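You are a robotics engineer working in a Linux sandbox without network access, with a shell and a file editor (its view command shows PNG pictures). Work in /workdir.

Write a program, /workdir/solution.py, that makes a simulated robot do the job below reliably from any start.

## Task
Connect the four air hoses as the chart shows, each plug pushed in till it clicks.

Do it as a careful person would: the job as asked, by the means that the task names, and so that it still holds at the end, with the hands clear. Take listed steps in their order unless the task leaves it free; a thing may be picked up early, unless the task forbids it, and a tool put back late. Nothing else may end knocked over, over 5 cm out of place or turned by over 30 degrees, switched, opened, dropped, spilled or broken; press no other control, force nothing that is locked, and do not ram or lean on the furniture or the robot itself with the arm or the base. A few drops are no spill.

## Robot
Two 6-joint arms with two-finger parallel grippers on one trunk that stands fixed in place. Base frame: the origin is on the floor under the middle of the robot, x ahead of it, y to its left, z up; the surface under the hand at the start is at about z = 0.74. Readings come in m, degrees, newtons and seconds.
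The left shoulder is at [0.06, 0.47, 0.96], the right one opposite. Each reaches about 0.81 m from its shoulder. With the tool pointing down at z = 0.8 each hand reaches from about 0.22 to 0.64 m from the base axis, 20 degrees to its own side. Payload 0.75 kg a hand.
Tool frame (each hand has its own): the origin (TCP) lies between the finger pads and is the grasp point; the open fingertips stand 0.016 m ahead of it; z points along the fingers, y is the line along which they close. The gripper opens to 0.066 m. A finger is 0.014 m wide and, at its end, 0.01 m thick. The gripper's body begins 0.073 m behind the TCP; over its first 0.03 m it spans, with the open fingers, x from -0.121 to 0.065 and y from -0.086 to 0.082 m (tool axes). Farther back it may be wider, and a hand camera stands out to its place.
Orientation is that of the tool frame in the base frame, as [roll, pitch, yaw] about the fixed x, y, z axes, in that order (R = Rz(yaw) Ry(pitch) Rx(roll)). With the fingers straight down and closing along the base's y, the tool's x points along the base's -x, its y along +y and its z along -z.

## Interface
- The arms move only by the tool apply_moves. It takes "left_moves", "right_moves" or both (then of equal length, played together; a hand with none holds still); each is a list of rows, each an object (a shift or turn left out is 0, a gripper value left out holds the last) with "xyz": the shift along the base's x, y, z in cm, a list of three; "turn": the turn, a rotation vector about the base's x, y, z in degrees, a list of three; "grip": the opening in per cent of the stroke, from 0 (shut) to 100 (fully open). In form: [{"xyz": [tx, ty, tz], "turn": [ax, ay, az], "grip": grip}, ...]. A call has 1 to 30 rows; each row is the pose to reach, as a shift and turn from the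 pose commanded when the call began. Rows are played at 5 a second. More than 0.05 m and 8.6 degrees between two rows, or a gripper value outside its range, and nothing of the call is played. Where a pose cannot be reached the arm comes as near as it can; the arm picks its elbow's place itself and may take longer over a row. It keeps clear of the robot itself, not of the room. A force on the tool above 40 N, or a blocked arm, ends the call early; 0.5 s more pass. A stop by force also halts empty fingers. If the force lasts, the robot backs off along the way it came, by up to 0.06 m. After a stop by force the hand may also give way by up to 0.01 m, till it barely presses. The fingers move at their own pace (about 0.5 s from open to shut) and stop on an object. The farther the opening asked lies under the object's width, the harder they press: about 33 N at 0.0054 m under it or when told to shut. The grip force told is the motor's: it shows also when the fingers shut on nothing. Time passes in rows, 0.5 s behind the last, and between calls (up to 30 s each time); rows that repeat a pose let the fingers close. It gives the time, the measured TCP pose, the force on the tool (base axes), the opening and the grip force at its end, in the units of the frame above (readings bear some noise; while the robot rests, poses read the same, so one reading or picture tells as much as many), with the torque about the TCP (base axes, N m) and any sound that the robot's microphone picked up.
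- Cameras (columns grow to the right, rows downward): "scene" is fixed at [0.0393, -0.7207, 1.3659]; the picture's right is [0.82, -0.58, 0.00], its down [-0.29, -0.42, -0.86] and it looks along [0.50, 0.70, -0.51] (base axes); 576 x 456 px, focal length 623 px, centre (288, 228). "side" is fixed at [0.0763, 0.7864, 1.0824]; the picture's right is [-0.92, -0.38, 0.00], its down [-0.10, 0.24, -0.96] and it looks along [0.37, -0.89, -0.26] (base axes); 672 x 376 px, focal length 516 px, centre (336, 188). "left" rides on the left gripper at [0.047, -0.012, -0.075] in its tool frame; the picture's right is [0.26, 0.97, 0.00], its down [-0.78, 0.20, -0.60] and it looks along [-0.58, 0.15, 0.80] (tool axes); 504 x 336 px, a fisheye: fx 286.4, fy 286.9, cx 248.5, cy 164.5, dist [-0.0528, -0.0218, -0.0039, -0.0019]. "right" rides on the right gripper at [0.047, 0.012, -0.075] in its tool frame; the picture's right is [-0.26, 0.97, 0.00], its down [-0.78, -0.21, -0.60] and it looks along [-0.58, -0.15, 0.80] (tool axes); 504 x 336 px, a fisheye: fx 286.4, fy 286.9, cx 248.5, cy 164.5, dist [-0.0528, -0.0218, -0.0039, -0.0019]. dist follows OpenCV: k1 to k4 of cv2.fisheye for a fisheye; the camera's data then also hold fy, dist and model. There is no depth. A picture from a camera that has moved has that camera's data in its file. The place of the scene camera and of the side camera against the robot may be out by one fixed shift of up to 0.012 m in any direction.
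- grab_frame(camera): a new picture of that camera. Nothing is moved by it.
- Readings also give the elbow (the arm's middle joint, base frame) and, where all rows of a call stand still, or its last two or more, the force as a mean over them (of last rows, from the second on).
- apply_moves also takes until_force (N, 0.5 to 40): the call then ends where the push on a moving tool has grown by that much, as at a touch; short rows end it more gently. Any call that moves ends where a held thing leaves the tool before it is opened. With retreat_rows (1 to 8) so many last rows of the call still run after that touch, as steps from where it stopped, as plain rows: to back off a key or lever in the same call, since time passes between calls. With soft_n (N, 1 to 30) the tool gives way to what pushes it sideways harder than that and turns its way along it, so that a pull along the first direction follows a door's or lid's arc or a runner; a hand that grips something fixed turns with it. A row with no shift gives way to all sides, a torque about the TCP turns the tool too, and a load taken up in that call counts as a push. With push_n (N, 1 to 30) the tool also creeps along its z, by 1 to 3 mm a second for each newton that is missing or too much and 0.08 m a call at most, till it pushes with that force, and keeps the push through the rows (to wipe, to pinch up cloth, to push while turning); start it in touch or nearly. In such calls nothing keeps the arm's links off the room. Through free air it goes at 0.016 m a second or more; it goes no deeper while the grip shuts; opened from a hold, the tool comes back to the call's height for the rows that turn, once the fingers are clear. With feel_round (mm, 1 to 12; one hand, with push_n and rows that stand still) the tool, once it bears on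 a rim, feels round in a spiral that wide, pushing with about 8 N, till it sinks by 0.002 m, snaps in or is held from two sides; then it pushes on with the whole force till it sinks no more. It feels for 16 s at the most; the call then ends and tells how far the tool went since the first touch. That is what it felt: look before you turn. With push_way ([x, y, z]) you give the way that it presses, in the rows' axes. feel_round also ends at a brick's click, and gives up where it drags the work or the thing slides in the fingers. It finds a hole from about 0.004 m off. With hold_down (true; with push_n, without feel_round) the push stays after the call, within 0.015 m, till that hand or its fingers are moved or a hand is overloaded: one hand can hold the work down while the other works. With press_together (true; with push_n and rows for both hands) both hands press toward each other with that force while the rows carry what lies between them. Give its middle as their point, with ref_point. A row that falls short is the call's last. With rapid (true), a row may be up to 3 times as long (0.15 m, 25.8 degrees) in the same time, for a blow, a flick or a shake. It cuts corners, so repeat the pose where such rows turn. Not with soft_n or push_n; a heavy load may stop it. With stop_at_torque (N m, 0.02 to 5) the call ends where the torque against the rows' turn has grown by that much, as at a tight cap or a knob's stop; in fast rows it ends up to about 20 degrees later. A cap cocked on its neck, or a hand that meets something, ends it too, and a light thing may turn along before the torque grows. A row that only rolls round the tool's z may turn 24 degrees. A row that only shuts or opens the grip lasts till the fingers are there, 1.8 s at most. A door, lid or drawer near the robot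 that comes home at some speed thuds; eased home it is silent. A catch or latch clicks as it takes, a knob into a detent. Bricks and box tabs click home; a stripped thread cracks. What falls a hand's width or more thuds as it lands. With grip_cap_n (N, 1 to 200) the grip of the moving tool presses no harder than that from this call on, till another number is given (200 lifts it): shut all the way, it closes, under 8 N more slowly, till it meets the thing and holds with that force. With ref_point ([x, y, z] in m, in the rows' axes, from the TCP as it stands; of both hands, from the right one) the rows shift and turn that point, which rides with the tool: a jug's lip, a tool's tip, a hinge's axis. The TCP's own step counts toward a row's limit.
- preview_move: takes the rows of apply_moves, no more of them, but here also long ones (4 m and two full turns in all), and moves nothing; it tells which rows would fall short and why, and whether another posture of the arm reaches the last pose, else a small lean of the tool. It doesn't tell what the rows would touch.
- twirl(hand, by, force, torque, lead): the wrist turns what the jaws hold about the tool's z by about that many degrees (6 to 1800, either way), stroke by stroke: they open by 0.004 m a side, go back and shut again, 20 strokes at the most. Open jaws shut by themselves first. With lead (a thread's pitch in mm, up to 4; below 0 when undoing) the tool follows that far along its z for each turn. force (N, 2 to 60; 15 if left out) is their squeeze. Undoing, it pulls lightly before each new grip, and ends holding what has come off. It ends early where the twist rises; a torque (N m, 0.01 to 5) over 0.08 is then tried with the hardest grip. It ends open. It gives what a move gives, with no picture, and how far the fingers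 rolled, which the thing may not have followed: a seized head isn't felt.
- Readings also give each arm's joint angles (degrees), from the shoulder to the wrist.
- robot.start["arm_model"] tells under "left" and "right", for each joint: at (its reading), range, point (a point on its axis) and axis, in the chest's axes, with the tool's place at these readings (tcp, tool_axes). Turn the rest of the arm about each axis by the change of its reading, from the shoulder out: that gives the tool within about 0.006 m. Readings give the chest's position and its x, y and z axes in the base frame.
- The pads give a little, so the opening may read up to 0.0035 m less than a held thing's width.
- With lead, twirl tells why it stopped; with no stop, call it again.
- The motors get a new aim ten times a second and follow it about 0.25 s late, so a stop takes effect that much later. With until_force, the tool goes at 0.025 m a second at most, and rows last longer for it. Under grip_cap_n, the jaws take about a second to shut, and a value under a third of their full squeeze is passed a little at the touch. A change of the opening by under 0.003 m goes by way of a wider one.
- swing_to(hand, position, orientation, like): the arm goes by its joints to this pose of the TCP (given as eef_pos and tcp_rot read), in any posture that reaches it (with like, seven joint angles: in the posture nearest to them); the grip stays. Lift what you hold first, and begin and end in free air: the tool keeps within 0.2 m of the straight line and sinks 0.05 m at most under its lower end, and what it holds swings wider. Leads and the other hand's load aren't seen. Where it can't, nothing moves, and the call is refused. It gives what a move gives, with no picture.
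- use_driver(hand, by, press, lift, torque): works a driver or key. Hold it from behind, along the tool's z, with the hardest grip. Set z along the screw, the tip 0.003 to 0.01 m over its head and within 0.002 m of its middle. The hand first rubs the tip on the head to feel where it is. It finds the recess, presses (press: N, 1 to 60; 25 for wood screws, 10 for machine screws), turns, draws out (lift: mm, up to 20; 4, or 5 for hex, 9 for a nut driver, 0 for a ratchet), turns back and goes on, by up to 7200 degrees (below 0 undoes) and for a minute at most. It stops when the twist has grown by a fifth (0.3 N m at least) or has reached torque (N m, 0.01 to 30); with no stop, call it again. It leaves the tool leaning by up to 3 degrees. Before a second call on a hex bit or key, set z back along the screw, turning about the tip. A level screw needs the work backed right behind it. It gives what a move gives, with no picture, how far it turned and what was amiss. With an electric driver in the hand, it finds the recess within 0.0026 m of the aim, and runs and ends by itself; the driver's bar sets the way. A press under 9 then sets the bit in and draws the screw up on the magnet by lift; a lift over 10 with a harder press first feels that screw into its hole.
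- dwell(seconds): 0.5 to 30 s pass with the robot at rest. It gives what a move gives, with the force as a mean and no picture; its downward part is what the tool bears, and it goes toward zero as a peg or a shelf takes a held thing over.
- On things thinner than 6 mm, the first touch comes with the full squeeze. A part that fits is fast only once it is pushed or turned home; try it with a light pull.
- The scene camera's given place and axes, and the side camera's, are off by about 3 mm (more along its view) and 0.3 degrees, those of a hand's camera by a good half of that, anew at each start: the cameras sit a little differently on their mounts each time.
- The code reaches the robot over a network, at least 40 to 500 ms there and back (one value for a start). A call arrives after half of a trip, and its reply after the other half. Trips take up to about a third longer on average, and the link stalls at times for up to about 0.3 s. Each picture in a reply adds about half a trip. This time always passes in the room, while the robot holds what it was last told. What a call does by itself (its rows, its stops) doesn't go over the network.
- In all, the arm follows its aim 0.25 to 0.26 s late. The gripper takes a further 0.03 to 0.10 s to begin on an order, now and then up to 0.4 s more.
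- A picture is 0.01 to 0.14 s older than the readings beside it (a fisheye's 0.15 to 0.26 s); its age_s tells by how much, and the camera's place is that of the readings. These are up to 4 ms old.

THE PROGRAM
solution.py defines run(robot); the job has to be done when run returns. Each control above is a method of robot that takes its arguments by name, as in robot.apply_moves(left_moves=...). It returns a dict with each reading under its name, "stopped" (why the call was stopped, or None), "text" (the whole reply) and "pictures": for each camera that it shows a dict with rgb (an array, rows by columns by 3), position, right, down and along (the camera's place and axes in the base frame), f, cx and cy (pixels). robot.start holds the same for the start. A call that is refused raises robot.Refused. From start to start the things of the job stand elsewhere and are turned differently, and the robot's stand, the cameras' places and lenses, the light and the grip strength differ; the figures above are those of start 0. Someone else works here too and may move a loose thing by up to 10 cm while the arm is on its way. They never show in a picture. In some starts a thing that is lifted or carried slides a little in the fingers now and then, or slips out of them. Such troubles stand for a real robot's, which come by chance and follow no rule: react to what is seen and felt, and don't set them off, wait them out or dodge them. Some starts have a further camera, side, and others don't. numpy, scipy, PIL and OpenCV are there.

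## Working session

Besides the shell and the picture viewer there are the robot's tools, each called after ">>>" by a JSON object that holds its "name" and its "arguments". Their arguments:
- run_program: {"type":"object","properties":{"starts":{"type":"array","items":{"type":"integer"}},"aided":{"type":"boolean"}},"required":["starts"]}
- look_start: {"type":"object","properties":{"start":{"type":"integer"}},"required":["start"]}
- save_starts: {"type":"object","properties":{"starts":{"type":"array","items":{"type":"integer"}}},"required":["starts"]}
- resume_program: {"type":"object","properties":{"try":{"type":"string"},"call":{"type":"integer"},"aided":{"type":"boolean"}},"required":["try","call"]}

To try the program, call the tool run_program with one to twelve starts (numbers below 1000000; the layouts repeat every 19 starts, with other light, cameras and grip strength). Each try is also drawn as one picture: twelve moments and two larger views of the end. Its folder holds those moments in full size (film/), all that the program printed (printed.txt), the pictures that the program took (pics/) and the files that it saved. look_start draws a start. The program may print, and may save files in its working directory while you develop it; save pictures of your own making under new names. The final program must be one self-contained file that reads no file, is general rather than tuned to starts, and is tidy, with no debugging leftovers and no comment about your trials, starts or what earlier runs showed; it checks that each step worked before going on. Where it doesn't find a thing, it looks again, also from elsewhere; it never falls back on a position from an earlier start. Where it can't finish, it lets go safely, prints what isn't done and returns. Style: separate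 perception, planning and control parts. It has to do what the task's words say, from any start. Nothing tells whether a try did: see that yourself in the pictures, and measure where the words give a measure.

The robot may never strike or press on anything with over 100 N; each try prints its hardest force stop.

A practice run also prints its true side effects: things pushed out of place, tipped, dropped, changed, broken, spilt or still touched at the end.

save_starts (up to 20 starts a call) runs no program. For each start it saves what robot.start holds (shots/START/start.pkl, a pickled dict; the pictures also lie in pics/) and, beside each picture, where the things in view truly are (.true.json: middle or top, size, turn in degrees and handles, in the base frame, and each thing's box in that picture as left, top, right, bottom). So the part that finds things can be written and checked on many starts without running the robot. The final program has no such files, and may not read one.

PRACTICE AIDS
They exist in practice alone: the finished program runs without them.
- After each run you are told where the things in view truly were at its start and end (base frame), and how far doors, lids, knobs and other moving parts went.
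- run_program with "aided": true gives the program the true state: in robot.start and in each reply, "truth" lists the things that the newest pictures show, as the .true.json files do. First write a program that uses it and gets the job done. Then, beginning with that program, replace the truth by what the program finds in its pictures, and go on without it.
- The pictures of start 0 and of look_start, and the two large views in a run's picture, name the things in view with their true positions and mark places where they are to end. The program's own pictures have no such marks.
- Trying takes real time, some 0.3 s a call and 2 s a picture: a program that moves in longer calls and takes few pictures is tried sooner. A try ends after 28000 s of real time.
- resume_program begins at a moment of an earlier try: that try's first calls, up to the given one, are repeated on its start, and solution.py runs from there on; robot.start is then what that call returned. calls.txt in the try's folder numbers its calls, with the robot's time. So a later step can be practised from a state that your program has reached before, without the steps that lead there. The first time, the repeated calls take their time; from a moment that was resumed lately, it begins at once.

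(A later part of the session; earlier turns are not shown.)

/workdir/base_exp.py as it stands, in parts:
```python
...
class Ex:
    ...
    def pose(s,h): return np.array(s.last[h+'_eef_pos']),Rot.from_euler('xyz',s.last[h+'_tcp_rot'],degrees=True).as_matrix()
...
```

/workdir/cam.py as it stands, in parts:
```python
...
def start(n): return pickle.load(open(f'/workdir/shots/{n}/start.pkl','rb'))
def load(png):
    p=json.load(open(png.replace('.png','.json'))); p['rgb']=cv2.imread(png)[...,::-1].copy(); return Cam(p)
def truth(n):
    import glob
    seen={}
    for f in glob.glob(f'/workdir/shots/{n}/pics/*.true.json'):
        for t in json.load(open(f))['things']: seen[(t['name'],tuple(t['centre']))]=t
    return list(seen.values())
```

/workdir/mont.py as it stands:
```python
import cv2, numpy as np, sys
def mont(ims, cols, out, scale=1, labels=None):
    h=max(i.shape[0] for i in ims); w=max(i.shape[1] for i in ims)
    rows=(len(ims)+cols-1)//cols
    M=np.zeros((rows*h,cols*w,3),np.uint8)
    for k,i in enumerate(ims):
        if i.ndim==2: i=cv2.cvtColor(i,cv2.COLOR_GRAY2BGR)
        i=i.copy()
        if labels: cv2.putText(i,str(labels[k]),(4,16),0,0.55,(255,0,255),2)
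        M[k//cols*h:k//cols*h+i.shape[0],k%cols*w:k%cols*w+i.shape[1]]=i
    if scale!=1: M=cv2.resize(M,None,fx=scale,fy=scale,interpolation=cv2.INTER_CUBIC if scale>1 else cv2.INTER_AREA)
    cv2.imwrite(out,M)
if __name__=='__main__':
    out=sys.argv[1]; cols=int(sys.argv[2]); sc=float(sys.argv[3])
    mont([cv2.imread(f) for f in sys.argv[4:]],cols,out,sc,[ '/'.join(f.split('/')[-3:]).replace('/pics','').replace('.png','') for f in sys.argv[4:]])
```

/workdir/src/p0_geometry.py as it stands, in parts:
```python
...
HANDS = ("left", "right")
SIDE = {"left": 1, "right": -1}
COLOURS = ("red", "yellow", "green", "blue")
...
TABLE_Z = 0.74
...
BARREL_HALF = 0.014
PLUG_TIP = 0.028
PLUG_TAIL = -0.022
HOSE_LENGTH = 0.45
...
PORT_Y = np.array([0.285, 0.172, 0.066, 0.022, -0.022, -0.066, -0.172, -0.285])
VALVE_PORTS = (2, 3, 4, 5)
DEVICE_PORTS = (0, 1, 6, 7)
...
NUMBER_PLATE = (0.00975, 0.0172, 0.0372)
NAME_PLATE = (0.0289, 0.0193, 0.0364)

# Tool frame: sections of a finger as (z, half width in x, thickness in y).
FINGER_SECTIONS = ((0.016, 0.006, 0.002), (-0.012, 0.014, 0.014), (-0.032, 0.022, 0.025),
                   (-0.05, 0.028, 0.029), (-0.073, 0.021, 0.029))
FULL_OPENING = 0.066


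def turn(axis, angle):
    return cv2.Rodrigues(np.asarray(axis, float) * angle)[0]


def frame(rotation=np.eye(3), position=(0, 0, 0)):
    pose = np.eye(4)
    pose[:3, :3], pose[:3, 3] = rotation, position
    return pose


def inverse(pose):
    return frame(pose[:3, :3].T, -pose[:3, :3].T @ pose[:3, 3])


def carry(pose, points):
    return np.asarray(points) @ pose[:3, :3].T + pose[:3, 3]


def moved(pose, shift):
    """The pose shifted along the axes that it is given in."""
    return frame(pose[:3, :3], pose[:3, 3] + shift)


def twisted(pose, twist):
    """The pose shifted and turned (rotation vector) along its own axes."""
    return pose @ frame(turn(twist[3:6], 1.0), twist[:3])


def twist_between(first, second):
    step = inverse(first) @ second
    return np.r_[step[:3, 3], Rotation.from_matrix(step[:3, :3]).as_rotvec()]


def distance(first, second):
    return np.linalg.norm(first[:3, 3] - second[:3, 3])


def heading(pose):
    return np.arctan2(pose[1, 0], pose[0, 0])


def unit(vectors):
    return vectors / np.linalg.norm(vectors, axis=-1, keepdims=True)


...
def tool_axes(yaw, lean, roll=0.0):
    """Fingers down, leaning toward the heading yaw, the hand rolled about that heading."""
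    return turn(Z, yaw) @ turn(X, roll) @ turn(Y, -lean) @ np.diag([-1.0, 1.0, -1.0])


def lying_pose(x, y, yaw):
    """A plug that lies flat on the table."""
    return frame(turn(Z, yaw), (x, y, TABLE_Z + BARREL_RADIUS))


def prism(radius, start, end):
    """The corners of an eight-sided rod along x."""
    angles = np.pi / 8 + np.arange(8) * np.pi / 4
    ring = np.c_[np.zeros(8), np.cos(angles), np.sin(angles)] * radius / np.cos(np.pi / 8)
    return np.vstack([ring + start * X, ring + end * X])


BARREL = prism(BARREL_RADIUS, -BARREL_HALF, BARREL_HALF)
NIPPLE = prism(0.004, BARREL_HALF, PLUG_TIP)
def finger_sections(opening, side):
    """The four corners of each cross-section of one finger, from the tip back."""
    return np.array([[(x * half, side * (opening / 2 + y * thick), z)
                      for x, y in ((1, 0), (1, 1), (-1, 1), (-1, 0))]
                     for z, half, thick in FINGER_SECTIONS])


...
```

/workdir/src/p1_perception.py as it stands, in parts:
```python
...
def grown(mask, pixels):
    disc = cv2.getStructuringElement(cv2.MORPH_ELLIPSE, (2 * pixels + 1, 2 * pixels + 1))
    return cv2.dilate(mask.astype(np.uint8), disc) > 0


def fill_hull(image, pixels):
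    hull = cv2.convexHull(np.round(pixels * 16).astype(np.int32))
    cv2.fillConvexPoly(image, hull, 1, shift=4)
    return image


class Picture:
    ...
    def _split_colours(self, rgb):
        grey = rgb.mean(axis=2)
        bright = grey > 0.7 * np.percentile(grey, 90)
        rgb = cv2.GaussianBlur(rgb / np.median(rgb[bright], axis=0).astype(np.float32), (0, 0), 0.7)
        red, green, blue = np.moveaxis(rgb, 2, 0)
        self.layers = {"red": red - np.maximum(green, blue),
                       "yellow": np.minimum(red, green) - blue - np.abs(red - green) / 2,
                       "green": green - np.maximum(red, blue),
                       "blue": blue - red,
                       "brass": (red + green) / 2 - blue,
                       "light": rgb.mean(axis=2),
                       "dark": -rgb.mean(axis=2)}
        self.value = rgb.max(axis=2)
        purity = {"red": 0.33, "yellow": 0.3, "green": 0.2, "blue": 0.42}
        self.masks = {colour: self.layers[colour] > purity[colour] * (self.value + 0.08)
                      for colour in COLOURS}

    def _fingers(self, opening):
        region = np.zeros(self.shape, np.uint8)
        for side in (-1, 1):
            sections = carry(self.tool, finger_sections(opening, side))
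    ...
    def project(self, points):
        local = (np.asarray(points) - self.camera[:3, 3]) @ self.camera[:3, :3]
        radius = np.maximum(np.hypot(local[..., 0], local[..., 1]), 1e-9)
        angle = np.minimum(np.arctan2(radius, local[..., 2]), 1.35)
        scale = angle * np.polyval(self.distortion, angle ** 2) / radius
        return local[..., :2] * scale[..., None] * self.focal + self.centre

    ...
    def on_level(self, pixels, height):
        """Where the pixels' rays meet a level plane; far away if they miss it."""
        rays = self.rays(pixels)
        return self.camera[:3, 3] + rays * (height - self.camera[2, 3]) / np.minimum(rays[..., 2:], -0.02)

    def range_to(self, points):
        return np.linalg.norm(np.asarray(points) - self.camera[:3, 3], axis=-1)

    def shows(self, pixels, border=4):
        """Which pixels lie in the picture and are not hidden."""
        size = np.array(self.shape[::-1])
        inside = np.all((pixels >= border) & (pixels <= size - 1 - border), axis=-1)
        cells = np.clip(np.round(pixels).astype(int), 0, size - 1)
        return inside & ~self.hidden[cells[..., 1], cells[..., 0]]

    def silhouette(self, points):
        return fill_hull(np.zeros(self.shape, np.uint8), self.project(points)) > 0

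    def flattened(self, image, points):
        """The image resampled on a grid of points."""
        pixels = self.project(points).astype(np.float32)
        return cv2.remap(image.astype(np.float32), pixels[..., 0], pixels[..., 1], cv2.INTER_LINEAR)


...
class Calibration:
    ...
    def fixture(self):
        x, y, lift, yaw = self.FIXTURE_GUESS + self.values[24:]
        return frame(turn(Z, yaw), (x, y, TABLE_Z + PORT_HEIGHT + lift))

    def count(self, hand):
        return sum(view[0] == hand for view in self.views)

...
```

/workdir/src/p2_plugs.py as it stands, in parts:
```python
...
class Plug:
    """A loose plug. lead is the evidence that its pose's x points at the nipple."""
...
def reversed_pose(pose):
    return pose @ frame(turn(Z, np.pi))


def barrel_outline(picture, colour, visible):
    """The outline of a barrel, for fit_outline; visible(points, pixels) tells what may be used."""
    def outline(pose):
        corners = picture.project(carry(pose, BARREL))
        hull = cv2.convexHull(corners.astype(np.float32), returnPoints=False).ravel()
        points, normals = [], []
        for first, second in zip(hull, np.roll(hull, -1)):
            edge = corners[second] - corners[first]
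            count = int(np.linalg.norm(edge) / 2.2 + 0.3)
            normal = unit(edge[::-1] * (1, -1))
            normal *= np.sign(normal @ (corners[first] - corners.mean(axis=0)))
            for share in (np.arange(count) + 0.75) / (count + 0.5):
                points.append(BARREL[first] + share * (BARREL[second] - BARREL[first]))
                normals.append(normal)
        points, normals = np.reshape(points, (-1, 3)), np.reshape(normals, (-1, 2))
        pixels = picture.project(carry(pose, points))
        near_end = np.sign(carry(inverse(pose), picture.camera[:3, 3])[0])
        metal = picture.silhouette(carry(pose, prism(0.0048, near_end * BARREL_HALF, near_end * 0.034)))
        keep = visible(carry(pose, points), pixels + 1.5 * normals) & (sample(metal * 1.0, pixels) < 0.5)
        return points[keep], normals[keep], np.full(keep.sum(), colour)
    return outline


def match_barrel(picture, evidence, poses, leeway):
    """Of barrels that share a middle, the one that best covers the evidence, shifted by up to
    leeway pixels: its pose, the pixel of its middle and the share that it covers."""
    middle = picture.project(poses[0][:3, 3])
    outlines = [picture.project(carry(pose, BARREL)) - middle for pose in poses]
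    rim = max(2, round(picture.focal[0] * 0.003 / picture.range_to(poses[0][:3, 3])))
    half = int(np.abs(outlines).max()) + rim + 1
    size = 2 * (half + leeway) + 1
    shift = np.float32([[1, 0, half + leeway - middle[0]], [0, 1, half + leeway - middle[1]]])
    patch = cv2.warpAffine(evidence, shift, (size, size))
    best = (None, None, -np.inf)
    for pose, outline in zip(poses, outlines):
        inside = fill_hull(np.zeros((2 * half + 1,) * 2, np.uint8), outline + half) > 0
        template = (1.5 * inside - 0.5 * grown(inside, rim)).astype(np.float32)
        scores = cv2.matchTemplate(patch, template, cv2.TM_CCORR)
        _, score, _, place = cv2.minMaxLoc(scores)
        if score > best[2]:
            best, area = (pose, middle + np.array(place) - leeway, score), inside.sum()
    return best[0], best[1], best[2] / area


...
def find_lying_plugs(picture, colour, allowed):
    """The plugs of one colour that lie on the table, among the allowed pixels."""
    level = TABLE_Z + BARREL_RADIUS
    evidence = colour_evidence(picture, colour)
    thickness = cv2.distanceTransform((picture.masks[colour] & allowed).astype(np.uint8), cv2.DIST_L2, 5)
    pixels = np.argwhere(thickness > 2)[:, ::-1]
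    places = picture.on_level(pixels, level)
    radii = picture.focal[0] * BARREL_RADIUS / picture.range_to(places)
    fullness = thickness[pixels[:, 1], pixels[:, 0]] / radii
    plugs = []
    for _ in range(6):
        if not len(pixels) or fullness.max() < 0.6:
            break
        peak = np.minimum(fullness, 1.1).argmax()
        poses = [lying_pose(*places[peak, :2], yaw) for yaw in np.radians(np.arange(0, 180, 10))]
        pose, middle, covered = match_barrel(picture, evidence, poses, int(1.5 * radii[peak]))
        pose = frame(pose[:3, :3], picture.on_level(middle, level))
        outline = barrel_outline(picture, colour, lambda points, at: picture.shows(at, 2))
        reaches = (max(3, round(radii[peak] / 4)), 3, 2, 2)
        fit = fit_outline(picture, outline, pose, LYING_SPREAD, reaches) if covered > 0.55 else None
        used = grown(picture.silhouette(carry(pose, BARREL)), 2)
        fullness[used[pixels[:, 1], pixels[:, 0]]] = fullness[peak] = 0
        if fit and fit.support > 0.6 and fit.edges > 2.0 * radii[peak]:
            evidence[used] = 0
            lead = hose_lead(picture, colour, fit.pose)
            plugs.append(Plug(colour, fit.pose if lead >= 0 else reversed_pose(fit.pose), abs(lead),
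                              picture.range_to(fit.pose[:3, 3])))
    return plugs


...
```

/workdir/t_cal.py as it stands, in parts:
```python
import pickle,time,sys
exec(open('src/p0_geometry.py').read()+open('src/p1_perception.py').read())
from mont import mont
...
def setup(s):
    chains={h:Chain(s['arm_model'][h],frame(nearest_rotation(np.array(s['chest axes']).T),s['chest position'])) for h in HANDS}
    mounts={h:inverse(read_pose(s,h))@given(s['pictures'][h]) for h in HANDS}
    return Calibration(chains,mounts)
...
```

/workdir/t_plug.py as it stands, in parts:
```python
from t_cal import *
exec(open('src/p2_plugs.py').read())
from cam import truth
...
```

View /workdir/v/a.png

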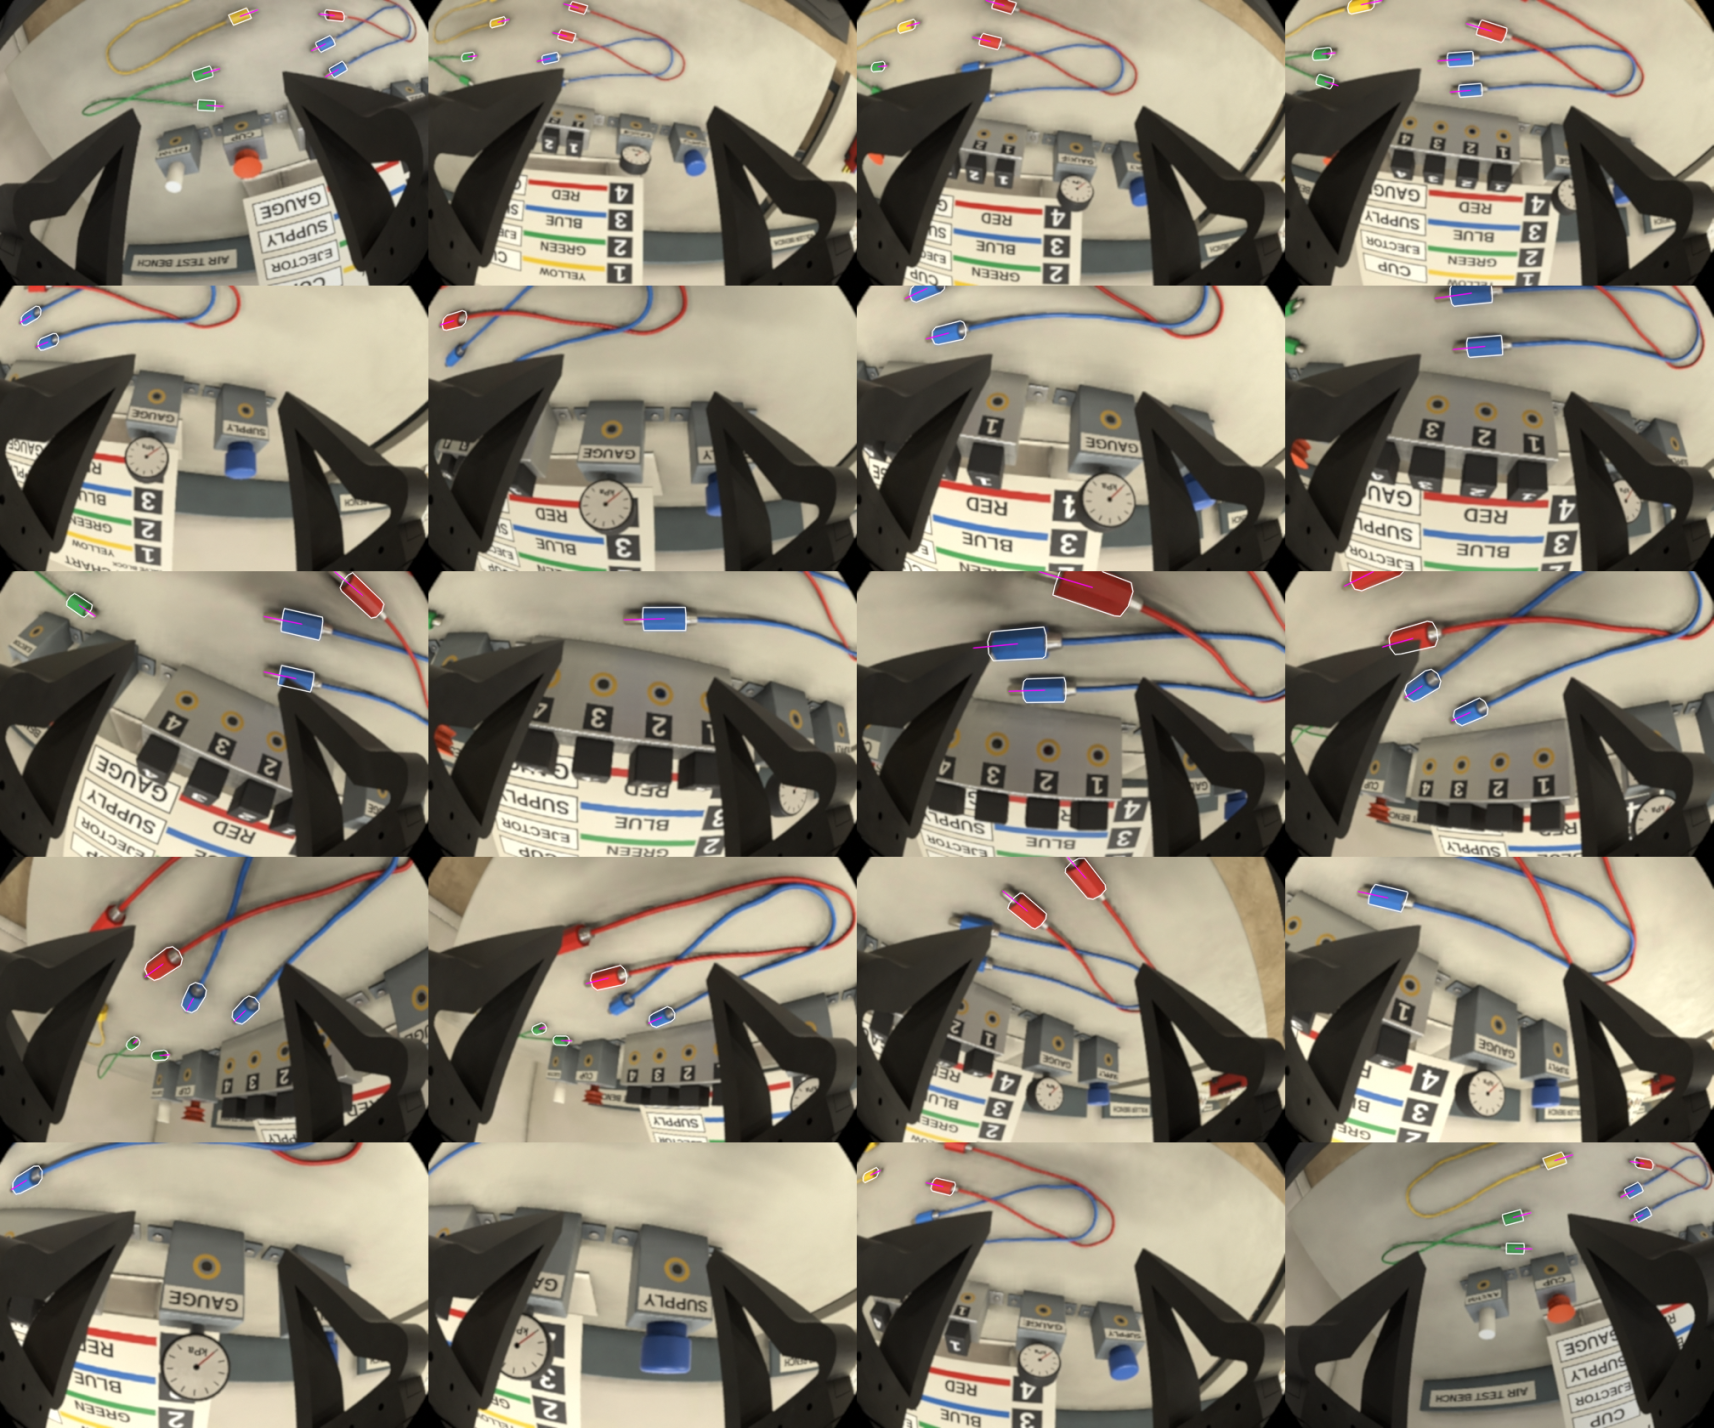

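```bash
cd /workdir/src && python3 - <<'EOF'
s=open('p2_plugs.py').read()
s=s.replace('''        template = (1.5 * inside - 0.5 * grown(inside, rim)).astype(np.float32)
''','''        metal = fill_hull(np.zeros((2 * half + 1,) * 2, np.uint8),
                          picture.project(near_metal(picture, pose)) - middle + half) > 0
        template = ((1.5 * inside - 0.5 * grown(inside, rim)) * ~(metal & inside)).astype(np.float32)
''').replace("score), inside.sum()","score), (template > 0).sum()")
s=s.replace('''        near_end = np.sign(carry(inverse(pose), picture.camera[:3, 3])[0])
        metal = picture.silhouette(carry(pose, prism(0.0048, near_end * BARREL_HALF, near_end * 0.034)))
''','''        metal = picture.silhouette(near_metal(picture, pose))
''')
s=s.replace('''def barrel_outline(''','''def near_metal(picture, pose):
    """Corners round the nipple or ferrule, whichever is on the camera's side of the barrel."""
    end = np.sign(carry(inverse(pose), picture.camera[:3, 3])[0])
    return carry(pose, prism(0.0048, end * BARREL_HALF, end * 0.03))


def barrel_outline(''')
s=s.replace("for _ in range(6):\n        if not len(pixels) or fullness.max() < 0.6:","for _ in range(8):\n        if not len(pixels) or fullness.max() < 0.47:")
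s=s.replace("np.argwhere(thickness > 2)","np.argwhere(thickness > 2.1)")
s+='''class Bench:
    """What is known of the table: the loose plugs, the plugs that are home and where hoses lie."""

    CELL = 0.002
    CORNER = np.array([0.16, -0.6])

    def __init__(self):
        self.loose = []
        self.home = {}
        self.fresh = set()
        cells = np.dstack(np.mgrid[:250, :600])
        self.grid = np.dstack([self.CORNER + self.CELL * cells, np.full(cells.shape[:2], TABLE_Z + 0.003)])
        self.hoses = {colour: np.zeros(cells.shape[:2], bool) for colour in COLOURS}

    def wanted(self, colour):
        return 2 - list(self.home.values()).count(colour)

    def accounted_for(self):
        """Whether every plug that isn't home has been seen since the last thing was moved."""
        return all(sum(plug.colour == colour and plug in self.fresh for plug in self.loose)
                   >= self.wanted(colour) for colour in COLOURS)

    def _standing_things(self, picture, fixture):
        """The pixels where the fixture, a plug that is home or what lies beyond them shows."""
        covered = np.zeros(picture.shape, np.uint8)
        for low, high in FIXTURE_BOXES:
            corners = np.array(list(itertools.product(*zip(low, high))))
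            fill_hull(covered, picture.project(carry(fixture, corners)))
        for port in self.home:
            fill_hull(covered, picture.project(carry(port_pose(fixture, port), 1.15 * BARREL)))
        pixels = np.dstack(np.mgrid[:picture.shape[0]:4, :picture.shape[1]:4][::-1])
        places = picture.on_level(pixels, TABLE_Z)
        beyond = (carry(inverse(fixture), places)[..., 0] > 0.05) | (picture.range_to(places) > 0.6)
        beyond = cv2.resize(beyond.astype(np.uint8), picture.shape[::-1], interpolation=cv2.INTER_NEAREST)
        return (covered | beyond) > 0

    def update(self, picture, fixture):
        """Take in what a picture shows of the table; returns the plugs in it."""
        covered = self._standing_things(picture, fixture)
        found = [plug for colour in COLOURS if self.wanted(colour)
                 for plug in find_lying_plugs(picture, colour, ~covered)]
        for plug in found:
            covered |= grown(picture.silhouette(carry(plug.pose, BARREL)), 3)
        self._update_hoses(picture, covered)
        found = [self._merge(plug) for plug in found]
        self.fresh.update(found)
        self.loose = [plug for plug in self.loose if plug in found or not self._gone(picture, plug)]
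        for colour in COLOURS:
            plugs = sorted((plug for plug in self.loose if plug.colour == colour),
                           key=lambda plug: (plug not in self.fresh, plug.seen_from))
            self.loose = [plug for plug in self.loose if plug not in plugs[self.wanted(colour):]]
        return [plug for plug in found if plug in self.loose]

    def _merge(self, sighting):
        for plug in self.loose:
            if plug.colour == sighting.colour and distance(plug.pose, sighting.pose) < 0.013:
                alike = plug.pose[:3, 0] @ sighting.pose[:3, 0]
                lead = sighting.lead + (np.sign(alike) * min(plug.lead, 1.5) if abs(alike) > 0.8 else 0)
                if plug in self.fresh and plug.seen_from < 0.7 * sighting.seen_from and alike * lead > 0:
                    plug.lead = abs(lead)
                else:
                    plug.pose = sighting.pose if lead >= 0 else reversed_pose(sighting.pose)
                    plug.lead, plug.seen_from = abs(lead), sighting.seen_from
                return plug
        self.loose.append(sighting)
        return sighting

    @staticmethod
    def _gone(picture, plug):
        """Whether the picture shows the plug's place, and too little of its colour there."""
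        corners = carry(plug.pose, BARREL)
        if picture.range_to(plug.pose[:3, 3]) > 0.5 or not picture.shows(picture.project(corners)).all():
            return False
        return picture.masks[plug.colour][picture.silhouette(corners)].mean() < 0.3

    def _update_hoses(self, picture, covered):
        pixels = picture.project(self.grid)
        steep = picture.range_to(self.grid) < min(0.5, 2.4 * (picture.camera[2, 3] - TABLE_Z))
        seen = steep & picture.shows(pixels) & (picture.flattened(covered, self.grid) == 0)
        for colour in COLOURS:
            self.hoses[colour][seen] = picture.flattened(picture.traces[colour], self.grid)[seen] > 0.5

    def clutter(self, points, colours=COLOURS):
        """The share of these places on the table where a hose of these colours lies."""
        cells = np.round((points[:, :2] - self.CORNER) / self.CELL).astype(int)
        rows, columns = np.clip(cells, 0, np.array(self.grid.shape[:2]) - 1).T
        return np.any([self.hoses[colour][rows, columns] for colour in colours], axis=0).mean()


'''
open('p2_plugs.py','w').write(s)
s=open('p1_perception.py').read()
s=s.replace('''                      for colour in COLOURS}

    def _fingers''','''                      for colour in COLOURS}
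        self.traces = {colour: self.layers[colour] > 0.6 * purity[colour] * (self.value + 0.08)
                       for colour in COLOURS}

    def _fingers''')
open('p1_perception.py','w').write(s)
s=open('p0_geometry.py').read()
s=s.replace('''NAME_PLATE = (0.0289, 0.0193, 0.0364)
''','''NAME_PLATE = (0.0289, 0.0193, 0.0364)
FIXTURE_BOXES = np.array(
    [[(0.0, -0.088, -0.04), (0.045, 0.088, 0.04)], [(0.005, -0.082, 0.04), (0.04, 0.082, 0.07)]]
    + [[(0.0, y - 0.03, -0.04), (0.045, y + 0.03, 0.04)] for y in PORT_Y[list(DEVICE_PORTS)]]
    + [[(front, PORT_Y[port] - half, 0.04), (0.042, PORT_Y[port] + half, top)]
       for port, front, half, top in ((0, 0.002, 0.02, 0.082), (1, 0.008, 0.028, 0.108),
                                      (6, 0.002, 0.02, 0.082), (7, 0.01, 0.012, 0.087))])
''')
s=s.replace('''FULL_OPENING = 0.066
''','''HAND_BOXES = np.array([[(-0.02, -0.08, -0.099), (0.02, 0.08, -0.073)],
                       [(-0.042, -0.021, -0.135), (0.01, 0.021, -0.099)],
                       [(-0.121, -0.021, -0.137), (-0.068, 0.021, -0.095)],
                       [(0.04, -0.035, -0.095), (0.065, 0.035, -0.072)],
                       [(-0.04, -0.04, -0.22), (0.04, 0.04, -0.135)]])
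FULL_OPENING = 0.066
''')
s=s.replace('''def prism(''','''def port_pose(fixture, port, gap=0.0, roll=0.0):
    """A plug on a port's axis, its barrel this far from the face."""
    return fixture @ frame(turn(X, roll), (-BARREL_HALF - gap, PORT_Y[port], 0))


def prism(''')
open('p0_geometry.py','w').write(s)
EOF
cat > p4_planning.py <<'EOF'
# ======================================================================================
# Planning
# ======================================================================================

NIPPLE_LENGTH = PLUG_TIP - BARREL_HALF
STAND_OFF = NIPPLE_LENGTH + 0.03
CARRY_Z = TABLE_Z + 0.085
HOVER = 0.065
PLATFORM = np.array([[(-0.5, -0.7, 0.0), (0.17, 0.7, 0.835)]])
CHART_ZONE = np.array([[(0.085, -0.6, -0.04), (0.4, 0.6, 0.3)]])


def box_edges(low, high, spacing=0.009):
    """Points along the twelve edges of a box."""
    axes = [np.linspace(a, b, int((b - a) / spacing) + 2) for a, b in zip(low, high)]
    points = np.array(list(itertools.product(*axes)))
    return points[((points == low) | (points == high)).sum(axis=1) >= 2]


HAND_POINTS = np.vstack([box_edges(low, high) for low, high in HAND_BOXES])


def finger_points(opening):
    sections = [finger_sections(opening, side) for side in (-1, 1)]
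    return np.vstack([np.linspace(a, b, 5).reshape(-1, 3) for finger in sections
                      for a, b in zip(finger, finger[1:])])


def gap_to_boxes(points, boxes):
    outside = np.maximum(boxes[:, 0] - points[:, None], points[:, None] - boxes[:, 1])
    return np.sqrt((np.maximum(outside, 0) ** 2).sum(axis=2).min())


def backed(tool, length):
    """The tool drawn back along its fingers."""
    return moved(tool, -length * tool[:3, 2])


def patch(x_range, y_range):
    """Points that cover a rectangle in a plug's level plane."""
    xs, ys = np.meshgrid(np.arange(*x_range, 0.002), np.arange(*y_range, 0.002))
    return np.c_[xs.ravel(), ys.ravel(), np.zeros(xs.size)]


def squared(held):
    """A held plug's pose as the flat pads leave it: in their middle plane, with flats toward them."""
    return frame(turn(Y, np.arctan2(-held[2, 0], held[0, 0])), held[:3, 3] * (1, 0, 1))


@dataclass
class Grasp:
    hand: str
    tool: np.ndarray
    opening: float
    held: np.ndarray
    square: bool
    cost: float


@dataclass
class Step:
    """Take this plug; then put it into the port or, if that can't be done at once, on the spot."""
    plug: Plug
    port: int
    grasp: Grasp
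    spot: np.ndarray
    cost: float


class Planner:
    def __init__(self, calibration, bench):
        self.calibration, self.bench = calibration, bench
        self.setbacks = []
        self.manners = sorted(
            (abs(lean - 28) / 20 + (abs(roll) / 9) ** 1.5 + (abs(skew) / 14) ** 1.5 + 2 * (skew != 0),
             *np.radians([lean, roll, skew]))
            for lean in (28, 35, 22, 16) for roll in (0, 7, -7, 14, -14, 21, -21, 28, -28)
            for skew in (0, 15, -15, 30, -30, 45, -45))

    # --- reach and clearance ---

    def reaches(self, hand, tool):
        """Whether the arm has this pose well inside its range, neither stretched nor at a straight wrist."""
        joints = self.calibration.joints(hand, tool)
        limits = self.calibration.chains[hand].limits + np.radians([2.5, -2.5])
        _, _, elbow, forearm, bend, _ = np.degrees(joints)
        return (np.all((joints > limits[:, 0]) & (joints < limits[:, 1]))
                and elbow > 36 and bend > 13 and abs(forearm) < 125)

    def clearance(self, tool, opening, ignored=None):
        """How far the hand stays from the fixture, the chart, the robot's platform and the plugs."""
        fingers, body = carry(tool, finger_points(opening)), carry(tool, HAND_POINTS)
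        points = np.vstack([fingers, body])
        local = carry(inverse(self.calibration.fixture), points)
        boxes = [FIXTURE_BOXES, CHART_ZONE] + [
            [[(-0.04, PORT_Y[port] - 0.008, -0.008), (0, PORT_Y[port] + 0.008, 0.008)]]
            for port in self.bench.home if port != ignored]
        gaps = [gap_to_boxes(local, np.vstack(boxes)), gap_to_boxes(points, PLATFORM),
                body[:, 2].min() - TABLE_Z - 0.018]
        for plug in self.bench.loose:
            if plug is not ignored and distance(plug.pose, tool) < 0.09:
                gaps.append(0.002 + gap_to_boxes(carry(inverse(plug.pose), fingers), np.array(
                    [[(PLUG_TAIL, -0.008, -0.008), (PLUG_TIP - 0.004, 0.008, 0.008)]])))
        return min(gaps)

    def route(self, hand, start, goal, opening, load=None):
        """Joint readings to pass between two tool poses, as low as is clear; None if no way is."""
        for rise in (0, 0.03, 0.06, 0.1, 0.15):
            level = max(start[2, 3], goal[2, 3]) + rise
            poses = [start, goal]
            if rise:
                poses[1:1] = [moved(pose, (level - pose[2, 3]) * Z) for pose in (start, goal)]
            path = [self.calibration.joints(hand, pose) for pose in poses]
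            tools = [self.calibration.tool(hand, joints) for first, second in zip(path, path[1:])
                     for joints in np.linspace(first, second, 12)]
            needed = min(0.015, 0.8 * min(self.clearance(pose, opening) for pose in (start, goal)))
            if all(self.clearance(tool, opening) >= needed
                   and tool[2, 3] > min(start[2, 3], goal[2, 3], TABLE_Z + 0.08) - 0.012
                   and (load is None or self._load_is_clear(tool @ load)) for tool in tools):
                return path[1:]
        return None

    def _load_is_clear(self, plug):
        points = carry(inverse(self.calibration.fixture) @ plug, np.vstack([BARREL, NIPPLE]))
        return gap_to_boxes(points, FIXTURE_BOXES) > 0.006

    # --- grasps ---

    def grasps(self, hand, pose, plug=None, worst=np.inf):
        """The feasible grasps of a plug that lies at pose, the easiest manners first."""
        for cost, lean, roll, skew in self.manners:
            if cost > worst:
                return
            axes = tool_axes(heading(pose) + skew, lean, roll)
            for opening, rise, extra in ((0.031, 0.001, 0), (0.024, 0.001, 0.6), (0.028, 0.0045, 1.2)):
                tool = frame(axes, carry(pose, (-0.002, 0, 0)) - 0.009 * axes[:, 2])
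                lowest = carry(tool, finger_points(opening))[:, 2].min()
                tool = backed(tool, max(0, TABLE_Z + rise - lowest) / -axes[2, 2])
                if not (self.reaches(hand, tool) and self.reaches(hand, backed(tool, HOVER))):
                    break
                if min(self.clearance(backed(tool, back), opening, plug) for back in (0, 0.03)) < 0.004:
                    continue
                side = patch((-0.015, 0.01), (0.0105, opening / 2 + 0.005))
                clutter = self.bench.clutter(carry(pose, np.vstack([side, side * (1, -1, 1)])))
                extra += min(8, 60 * clutter) * (1 if rise < 0.004 else 0.5)
                yield Grasp(hand, tool, opening, squared(inverse(tool) @ pose),
                            skew == 0 and abs(roll) < np.radians(15), cost + extra), cost

    def best_grasp(self, hand, pose, plug=None, worst=np.inf):
        best = None
        for grasp, floor in self.grasps(hand, pose, plug, worst):
            if best and floor >= best.cost:
                break
            grasp.cost += sum(3 for tool in self.setbacks
                              if np.abs(twist_between(tool, grasp.tool) / ([0.002] * 3 + [0.06] * 3)).max() < 1)
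            if best is None or grasp.cost < best.cost:
                best = grasp
        return best

    # --- insertions ---

    def inserting_pose(self, port, held, roll, gap):
        """The tool's pose that holds the plug on the port's axis, rolled about it."""
        upright = held @ frame(turn(X, 0 if held[1, 1] > 0 else np.pi))
        return port_pose(self.calibration.fixture, port, gap, roll) @ inverse(upright)

    def inserting_roll(self, hand, port, held):
        """The least roll of the hand with which it can put this plug into the port, or None."""
        for roll in np.radians([0, 8, -8, 16, -16, 24, -24]):
            poses = [self.inserting_pose(port, held, roll, gap) for gap in (-0.004, 0, STAND_OFF)]
            if (all(self.reaches(hand, pose) for pose in poses)
                    and self.reaches(hand, moved(poses[2], 0.045 * Z))
                    and min(self.clearance(pose, 0.026) for pose in (poses[1], backed(poses[1], 0.02))) > 0.003):
                return roll
        return None

    # --- handing over by way of the table ---

    def best_spot(self, plug, port, hand, held):
        """Where this hand lays the plug down for a hand to take it squarely and put it into the port."""
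        others = [colour for colour in COLOURS if colour != plug.colour]
        anchor = self._other_end(plug)
        target = port_pose(self.calibration.fixture, port)
        takers = [taker for taker in HANDS if self.inserting_roll(taker, port, USUAL_HOLD) is not None]
        candidates = []
        for x, y, yaw in itertools.product(np.arange(0.3, target[0, 3] - 0.05, 0.02),
                                           np.arange(-0.3, 0.301, 0.02), np.radians([-50, -25, 0, 25, 50])):
            spot = lying_pose(x, y, yaw)
            tail = carry(spot, (-0.06, 0, 0))
            if np.linalg.norm(tail - anchor) > HOSE_LENGTH - 0.13 or any(
                    other is not plug and distance(other.pose, spot) < 0.055 for other in self.bench.loose):
                continue
            bend = 1 - spot[:3, 0] @ unit(tail - anchor)
            cost = (6 * distance(spot, plug.pose) + 6 * distance(spot, target) + 0.5 * bend
                    + 80 * self.bench.clutter(carry(spot, SPOT_CORE), others)
                    + 20 * self.bench.clutter(carry(spot, SPOT_SURROUND), others)
                    + sum(2 for tool in self.setbacks if distance(tool, spot) < 0.03))
            candidates.append((cost, x, y, yaw))
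        for cost, *place in sorted(candidates):
            spot = lying_pose(*place)
            tool = laying_pose(spot, held)
            if not (self.reaches(hand, tool) and self.reaches(hand, moved(tool, 0.07 * Z))
                    and self.clearance(tool, 0.03, plug) > 0.012):
                continue
            for taker in takers:
                nearby = [moved(spot, shift) for shift in (0.012 * X, -0.012 * SIDE[taker] * Y)]
                if all(self.reaches(taker, laying_pose(pose, USUAL_HOLD)) for pose in nearby):
                    if self.best_grasp(taker, spot, plug, worst=0.1):
                        return spot, cost
        return None, np.inf

    def _other_end(self, plug):
        for port, colour in self.bench.home.items():
            if colour == plug.colour:
                return carry(port_pose(self.calibration.fixture, port), (-0.05, 0, 0))
        for other in self.bench.loose:
            if other is not plug and other.colour == plug.colour:
                return carry(other.pose, (-0.15, 0, 0))
        return carry(plug.pose, (-0.15, 0, 0))

    # --- the order of work ---

    def ports_for(self, wiring):
        """Each loose plug with its port; the two ends of a hose keep their sides, so that it doesn't curl."""
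        for colour, ports in wiring.items():
            plugs = [plug for plug in self.bench.loose if plug.colour == colour]
            free = sorted(port for port in ports if port not in self.bench.home)
            leftward = np.cross(Z, sum(plug.pose[:3, 0] for plug in plugs) + 0.01 * X)
            yield from zip(sorted(plugs, key=lambda plug: -plug.pose[:3, 3] @ leftward), free)

    def next_step(self, wiring):
        """The plug to take next: those in easy grasp first, and those that hoses would later cover."""
        options = []
        for plug, port in self.ports_for(wiring):
            for hand in HANDS:
                grasp = self.best_grasp(hand, plug.pose, plug)
                if grasp is None:
                    continue
                roll = self.inserting_roll(hand, port, grasp.held) if grasp.square else None
                cost = (grasp.cost + (3 if roll is None else 3 * abs(roll))
                        + 25 * (self.calibration.fixture[0, 3] - plug.pose[0, 3])
                        + (4 if port in VALVE_PORTS else 0)
                        + sum(1.5 for tool in self.setbacks if distance(tool, plug.pose) < 0.03))
                options.append((Step(plug, port, grasp, None, cost), roll))
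        for step, roll in sorted(options, key=lambda option: option[0].cost):
            if roll is None:
                step.spot, _ = self.best_spot(step.plug, step.port, step.grasp.hand, step.grasp.held)
            if roll is not None or step.spot is not None:
                return step
        return None


def laying_pose(spot, held):
    """The tool's pose, not rolled, that has the held plug lie on the spot."""
    return spot @ inverse(held @ frame(turn(X, 0 if held[1, 1] > 0 else np.pi)))


USUAL_HOLD = inverse(frame(tool_axes(0, np.radians(28)))) @ frame(position=(0.007, 0, -0.01))
SPOT_CORE = patch((-0.024, 0.026), (-0.022, 0.023))
SPOT_SURROUND = patch((-0.06, 0.036), (-0.034, 0.035))[::3]


EOF
cd /workdir && cat > t_plan.py <<'EOF'
from t_cal import *
exec(open('src/p2_plugs.py').read()+open('src/p4_planning.py').read())
from cam import truth
YC=dict(zip(range(19),[0,.1,-.05,0,-.1,.05,.05,.05,-.05,0,-.1,0,0,-.05,-.1,0,-.05,0,-.1]))
WIRING={'yellow':(2,6),'green':(3,7),'blue':(4,0),'red':(5,1)}
def desc(g):
    R=g.tool[:3,:3]; return '%s cost %.1f open %.3f sq %d z %s'%(g.hand,g.cost,g.opening,g.square,R[:,2])
for n in map(int,sys.argv[1:]):
    s=pickle.load(open(f'shots/{n}/start.pkl','rb')); cal=setup(s)
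    cal.values[24]=(0.555 if n in(9,11,12,15,17) else 0.505)-0.53; cal.values[25]=YC[n]
    b=Bench(); pl=Planner(cal,b)
    for t in truth(n):
        if 'plug' in t['name']:
            c=t['name'].split()[0]; yaw=np.radians((t['yaw']+90)%180-90+(90 if c in('yellow','green') else -90))
            b.loose.append(Plug(c,twisted(lying_pose(*t['centre'][:2],yaw),np.r_[-0.003,0,0,0,0,0]),1,0.2))
    print('layout',n,len(b.loose),cal.fixture[:2,3])
    for k in range(20):
        t=time.time(); st=pl.next_step(WIRING)
        if st is None: print('   STUCK' if b.loose else '   done',[(p.colour,p.pose[:2,3]) for p in b.loose]); break
        p=st.plug; roll=None if st.spot is not None else np.degrees(pl.inserting_roll(st.grasp.hand,st.port,st.grasp.held))
        print('  ',p.colour,p.pose[:2,3],'%.0f'%np.degrees(heading(p.pose)),'port',st.port,desc(st.grasp),'roll',roll,'' if st.spot is None else ('spot',st.spot[:2,3],round(np.degrees(heading(st.spot)))),'%.1fs'%(time.time()-t))
        if st.spot is None: b.loose.remove(p); b.home[st.port]=p.colour
        else: p.pose=st.spot
EOF
time python3 t_plan.py 0 1 4 9
```

```text
layout 0 8 [0.51 0.  ]
   yellow [ 0.38 -0.07] 94 port 6 right cost 0.0 open 0.031 sq 1 z [-0.03  0.47 -0.88] roll 0.0  4.0s
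   blue [0.32 0.15] -76 port 0 left cost 0.0 open 0.031 sq 1 z [ 0.11 -0.46 -0.88] roll 0.0  6.5s
   green [ 0.42 -0.19] 106 port 3 right cost 0.0 open 0.031 sq 1 z [-0.13  0.45 -0.88] roll 8.0  5.7s
   red [0.39 0.14] -116 port 5 left cost 0.0 open 0.031 sq 1 z [-0.21 -0.42 -0.88] roll -16.0  5.3s
   red [0.44 0.11] -115 port 1 left cost 4.2 open 0.031 sq 0 z [ 0.2 -0.4 -0.9] roll None ('spot', array([0.44, 0.18]), 50) 5.8s
   red [0.44 0.18] 50 port 1 left cost 0.0 open 0.031 sq 1 z [ 0.3   0.36 -0.88] roll 0.0  4.0s
   yellow [ 0.32 -0.07] 94 port 2 right cost 0.0 open 0.031 sq 1 z [-0.03  0.47 -0.88] roll 16.0  4.0s
   blue [0.27 0.14] -76 port 4 left cost 0.6 open 0.031 sq 1 z [ 0.07 -0.27 -0.96] roll -16.0  3.8s
   green [ 0.47 -0.18] 107 port 7 right cost 9.6 open 0.028 sq 0 z [ 0.32  0.36 -0.88] roll None ('spot', array([ 0.44, -0.22]), -50) 4.1s
   green [ 0.44 -0.22] -50 port 7 right cost 0.0 open 0.031 sq 1 z [ 0.3  -0.36 -0.88] roll 0.0  0.3s
   done []
layout 1 8 [0.51 0.1 ]
   yellow [0.42 0.04] 89 port 6 right cost 0.0 open 0.031 sq 1 z [ 0.01  0.47 -0.88] roll 0.0  2.2s
   green [ 0.47 -0.09] 90 port 7 right cost 1.9 open 0.031 sq 1 z [ 0.21  0.47 -0.86] roll 0.0  2.5s
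   blue [0.34 0.19] -64 port 0 left cost 0.6 open 0.031 sq 1 z [ 0.12 -0.25 -0.96] roll 0.0  2.5s
   red [0.4  0.24] -86 port 5 left cost 0.0 open 0.031 sq 1 z [ 0.03 -0.47 -0.88] roll 0.0  1.3s
   red [0.46 0.24] -86 port 1 left cost 3.6 open 0.031 sq 0 z [ 0.35 -0.45 -0.82] roll None ('spot', array([0.44, 0.24]), 50) 1.3s
   red [0.44 0.24] 50 port 1 left cost 0.0 open 0.031 sq 1 z [ 0.3   0.36 -0.88] roll 0.0  0.7s
   yellow [0.37 0.05] 89 port 2 left cost 0.6 open 0.031 sq 1 z [ 0.    0.28 -0.96] roll 0.0  0.6s
   green [ 0.42 -0.09] 90 port 3 right cost 0.0 open 0.031 sq 1 z [ 0.    0.47 -0.88] roll None ('spot', array([0.44, 0.08]), 50) 1.2s
   green [0.44 0.08] 50 port 3 left cost 0.0 open 0.031 sq 1 z [ 0.3   0.36 -0.88] roll 0.0  0.4s
   blue [0.28 0.16] -64 port 4 left cost 0.6 open 0.031 sq 1 z [ 0.12 -0.25 -0.96] roll 0.0  0.4s
   done []
layout 4 8 [ 0.51 -0.1 ]
   red [ 0.39 -0.02] -70 port 1 left cost 0.0 open 0.031 sq 1 z [ 0.16 -0.44 -0.88] roll 0.0  2.4s
   green [ 0.43 -0.26] 108 port 7 right cost 1.9 open 0.031 sq 1 z [ 0.06  0.51 -0.86] roll -8.0  2.2s
   yellow [ 0.33 -0.18] 71 port 6 right cost 0.0 open 0.031 sq 1 z [ 0.15  0.44 -0.88] roll 0.0  2.2s
   blue [0.32 0.05] -80 port 0 left cost 0.0 open 0.031 sq 1 z [ 0.08 -0.46 -0.88] roll 0.0  1.7s
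   green [ 0.37 -0.28] 108 port 3 right cost 0.0 open 0.031 sq 1 z [-0.15  0.45 -0.88] roll 0.0  1.5s
   red [ 0.34 -0.03] -70 port 5 right cost 0.3 open 0.031 sq 1 z [ 0.13 -0.35 -0.93] roll 0.0  1.2s
   yellow [ 0.27 -0.16] 70 port 2 right cost 0.6 open 0.031 sq 1 z [ 0.09  0.26 -0.96] roll 0.0  1.2s
   blue [0.27 0.04] -80 port 4 left cost 0.3 open 0.031 sq 1 z [ 0.07 -0.37 -0.93] roll None ('spot', array([ 0.42, -0.08]), -50) 1.3s
   blue [ 0.42 -0.08] -50 port 4 right cost 0.0 open 0.031 sq 1 z [ 0.3  -0.36 -0.88] roll 0.0  0.0s
   done []
layout 9 8 [0.56 0.  ]
   red [0.46 0.12] -66 port 1 left cost 0.0 open 0.031 sq 1 z [ 0.19 -0.43 -0.88] roll 0.0  4.2s
   yellow [ 0.47 -0.05] 102 port 6 right cost 0.7 open 0.031 sq 1 z [ 0.01  0.48 -0.88] roll 0.0  4.1s
   blue [0.4  0.02] -112 port 0 left cost 0.0 open 0.031 sq 1 z [-0.18 -0.44 -0.88] roll 0.0  4.1s
   green [ 0.47 -0.14] 112 port 3 right cost 1.9 open 0.024 sq 1 z [ 0.01  0.3  -0.95] roll 24.000000000000004  4.0s
   blue [0.35 0.05] -113 port 4 left cost 0.0 open 0.031 sq 1 z [-0.18 -0.43 -0.88] roll -16.0  3.2s
   yellow [ 0.41 -0.06] 102 port 2 right cost 0.0 open 0.031 sq 1 z [-0.1   0.46 -0.88] roll None ('spot', array([0.48, 0.04]), 25) 3.3s
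   yellow [0.48 0.04] 25 port 2 left cost 0.0 open 0.031 sq 1 z [ 0.43  0.2  -0.88] roll 0.0  2.3s
   red [0.41 0.1 ] -61 port 5 left cost 0.0 open 0.031 sq 1 z [ 0.23 -0.41 -0.88] roll None ('spot', array([ 0.48, -0.04]), -25) 3.1s
   red [ 0.48 -0.04] -25 port 5 right cost 0.0 open 0.031 sq 1 z [ 0.43 -0.2  -0.88] roll 0.0  2.8s
   green [ 0.52 -0.12] 113 port 7 right cost 11.2 open 0.031 sq 0 z [ 0.48  0.22 -0.85] roll None ('spot', array([ 0.48, -0.16]), -50) 2.9s
   green [ 0.48 -0.16] -50 port 7 right cost 0.0 open 0.031 sq 1 z [ 0.3  -0.36 -0.88] roll 0.0  0.2s
   done []
real	1m46.441s
user	1m45.432s
sys	0m0.263s
```

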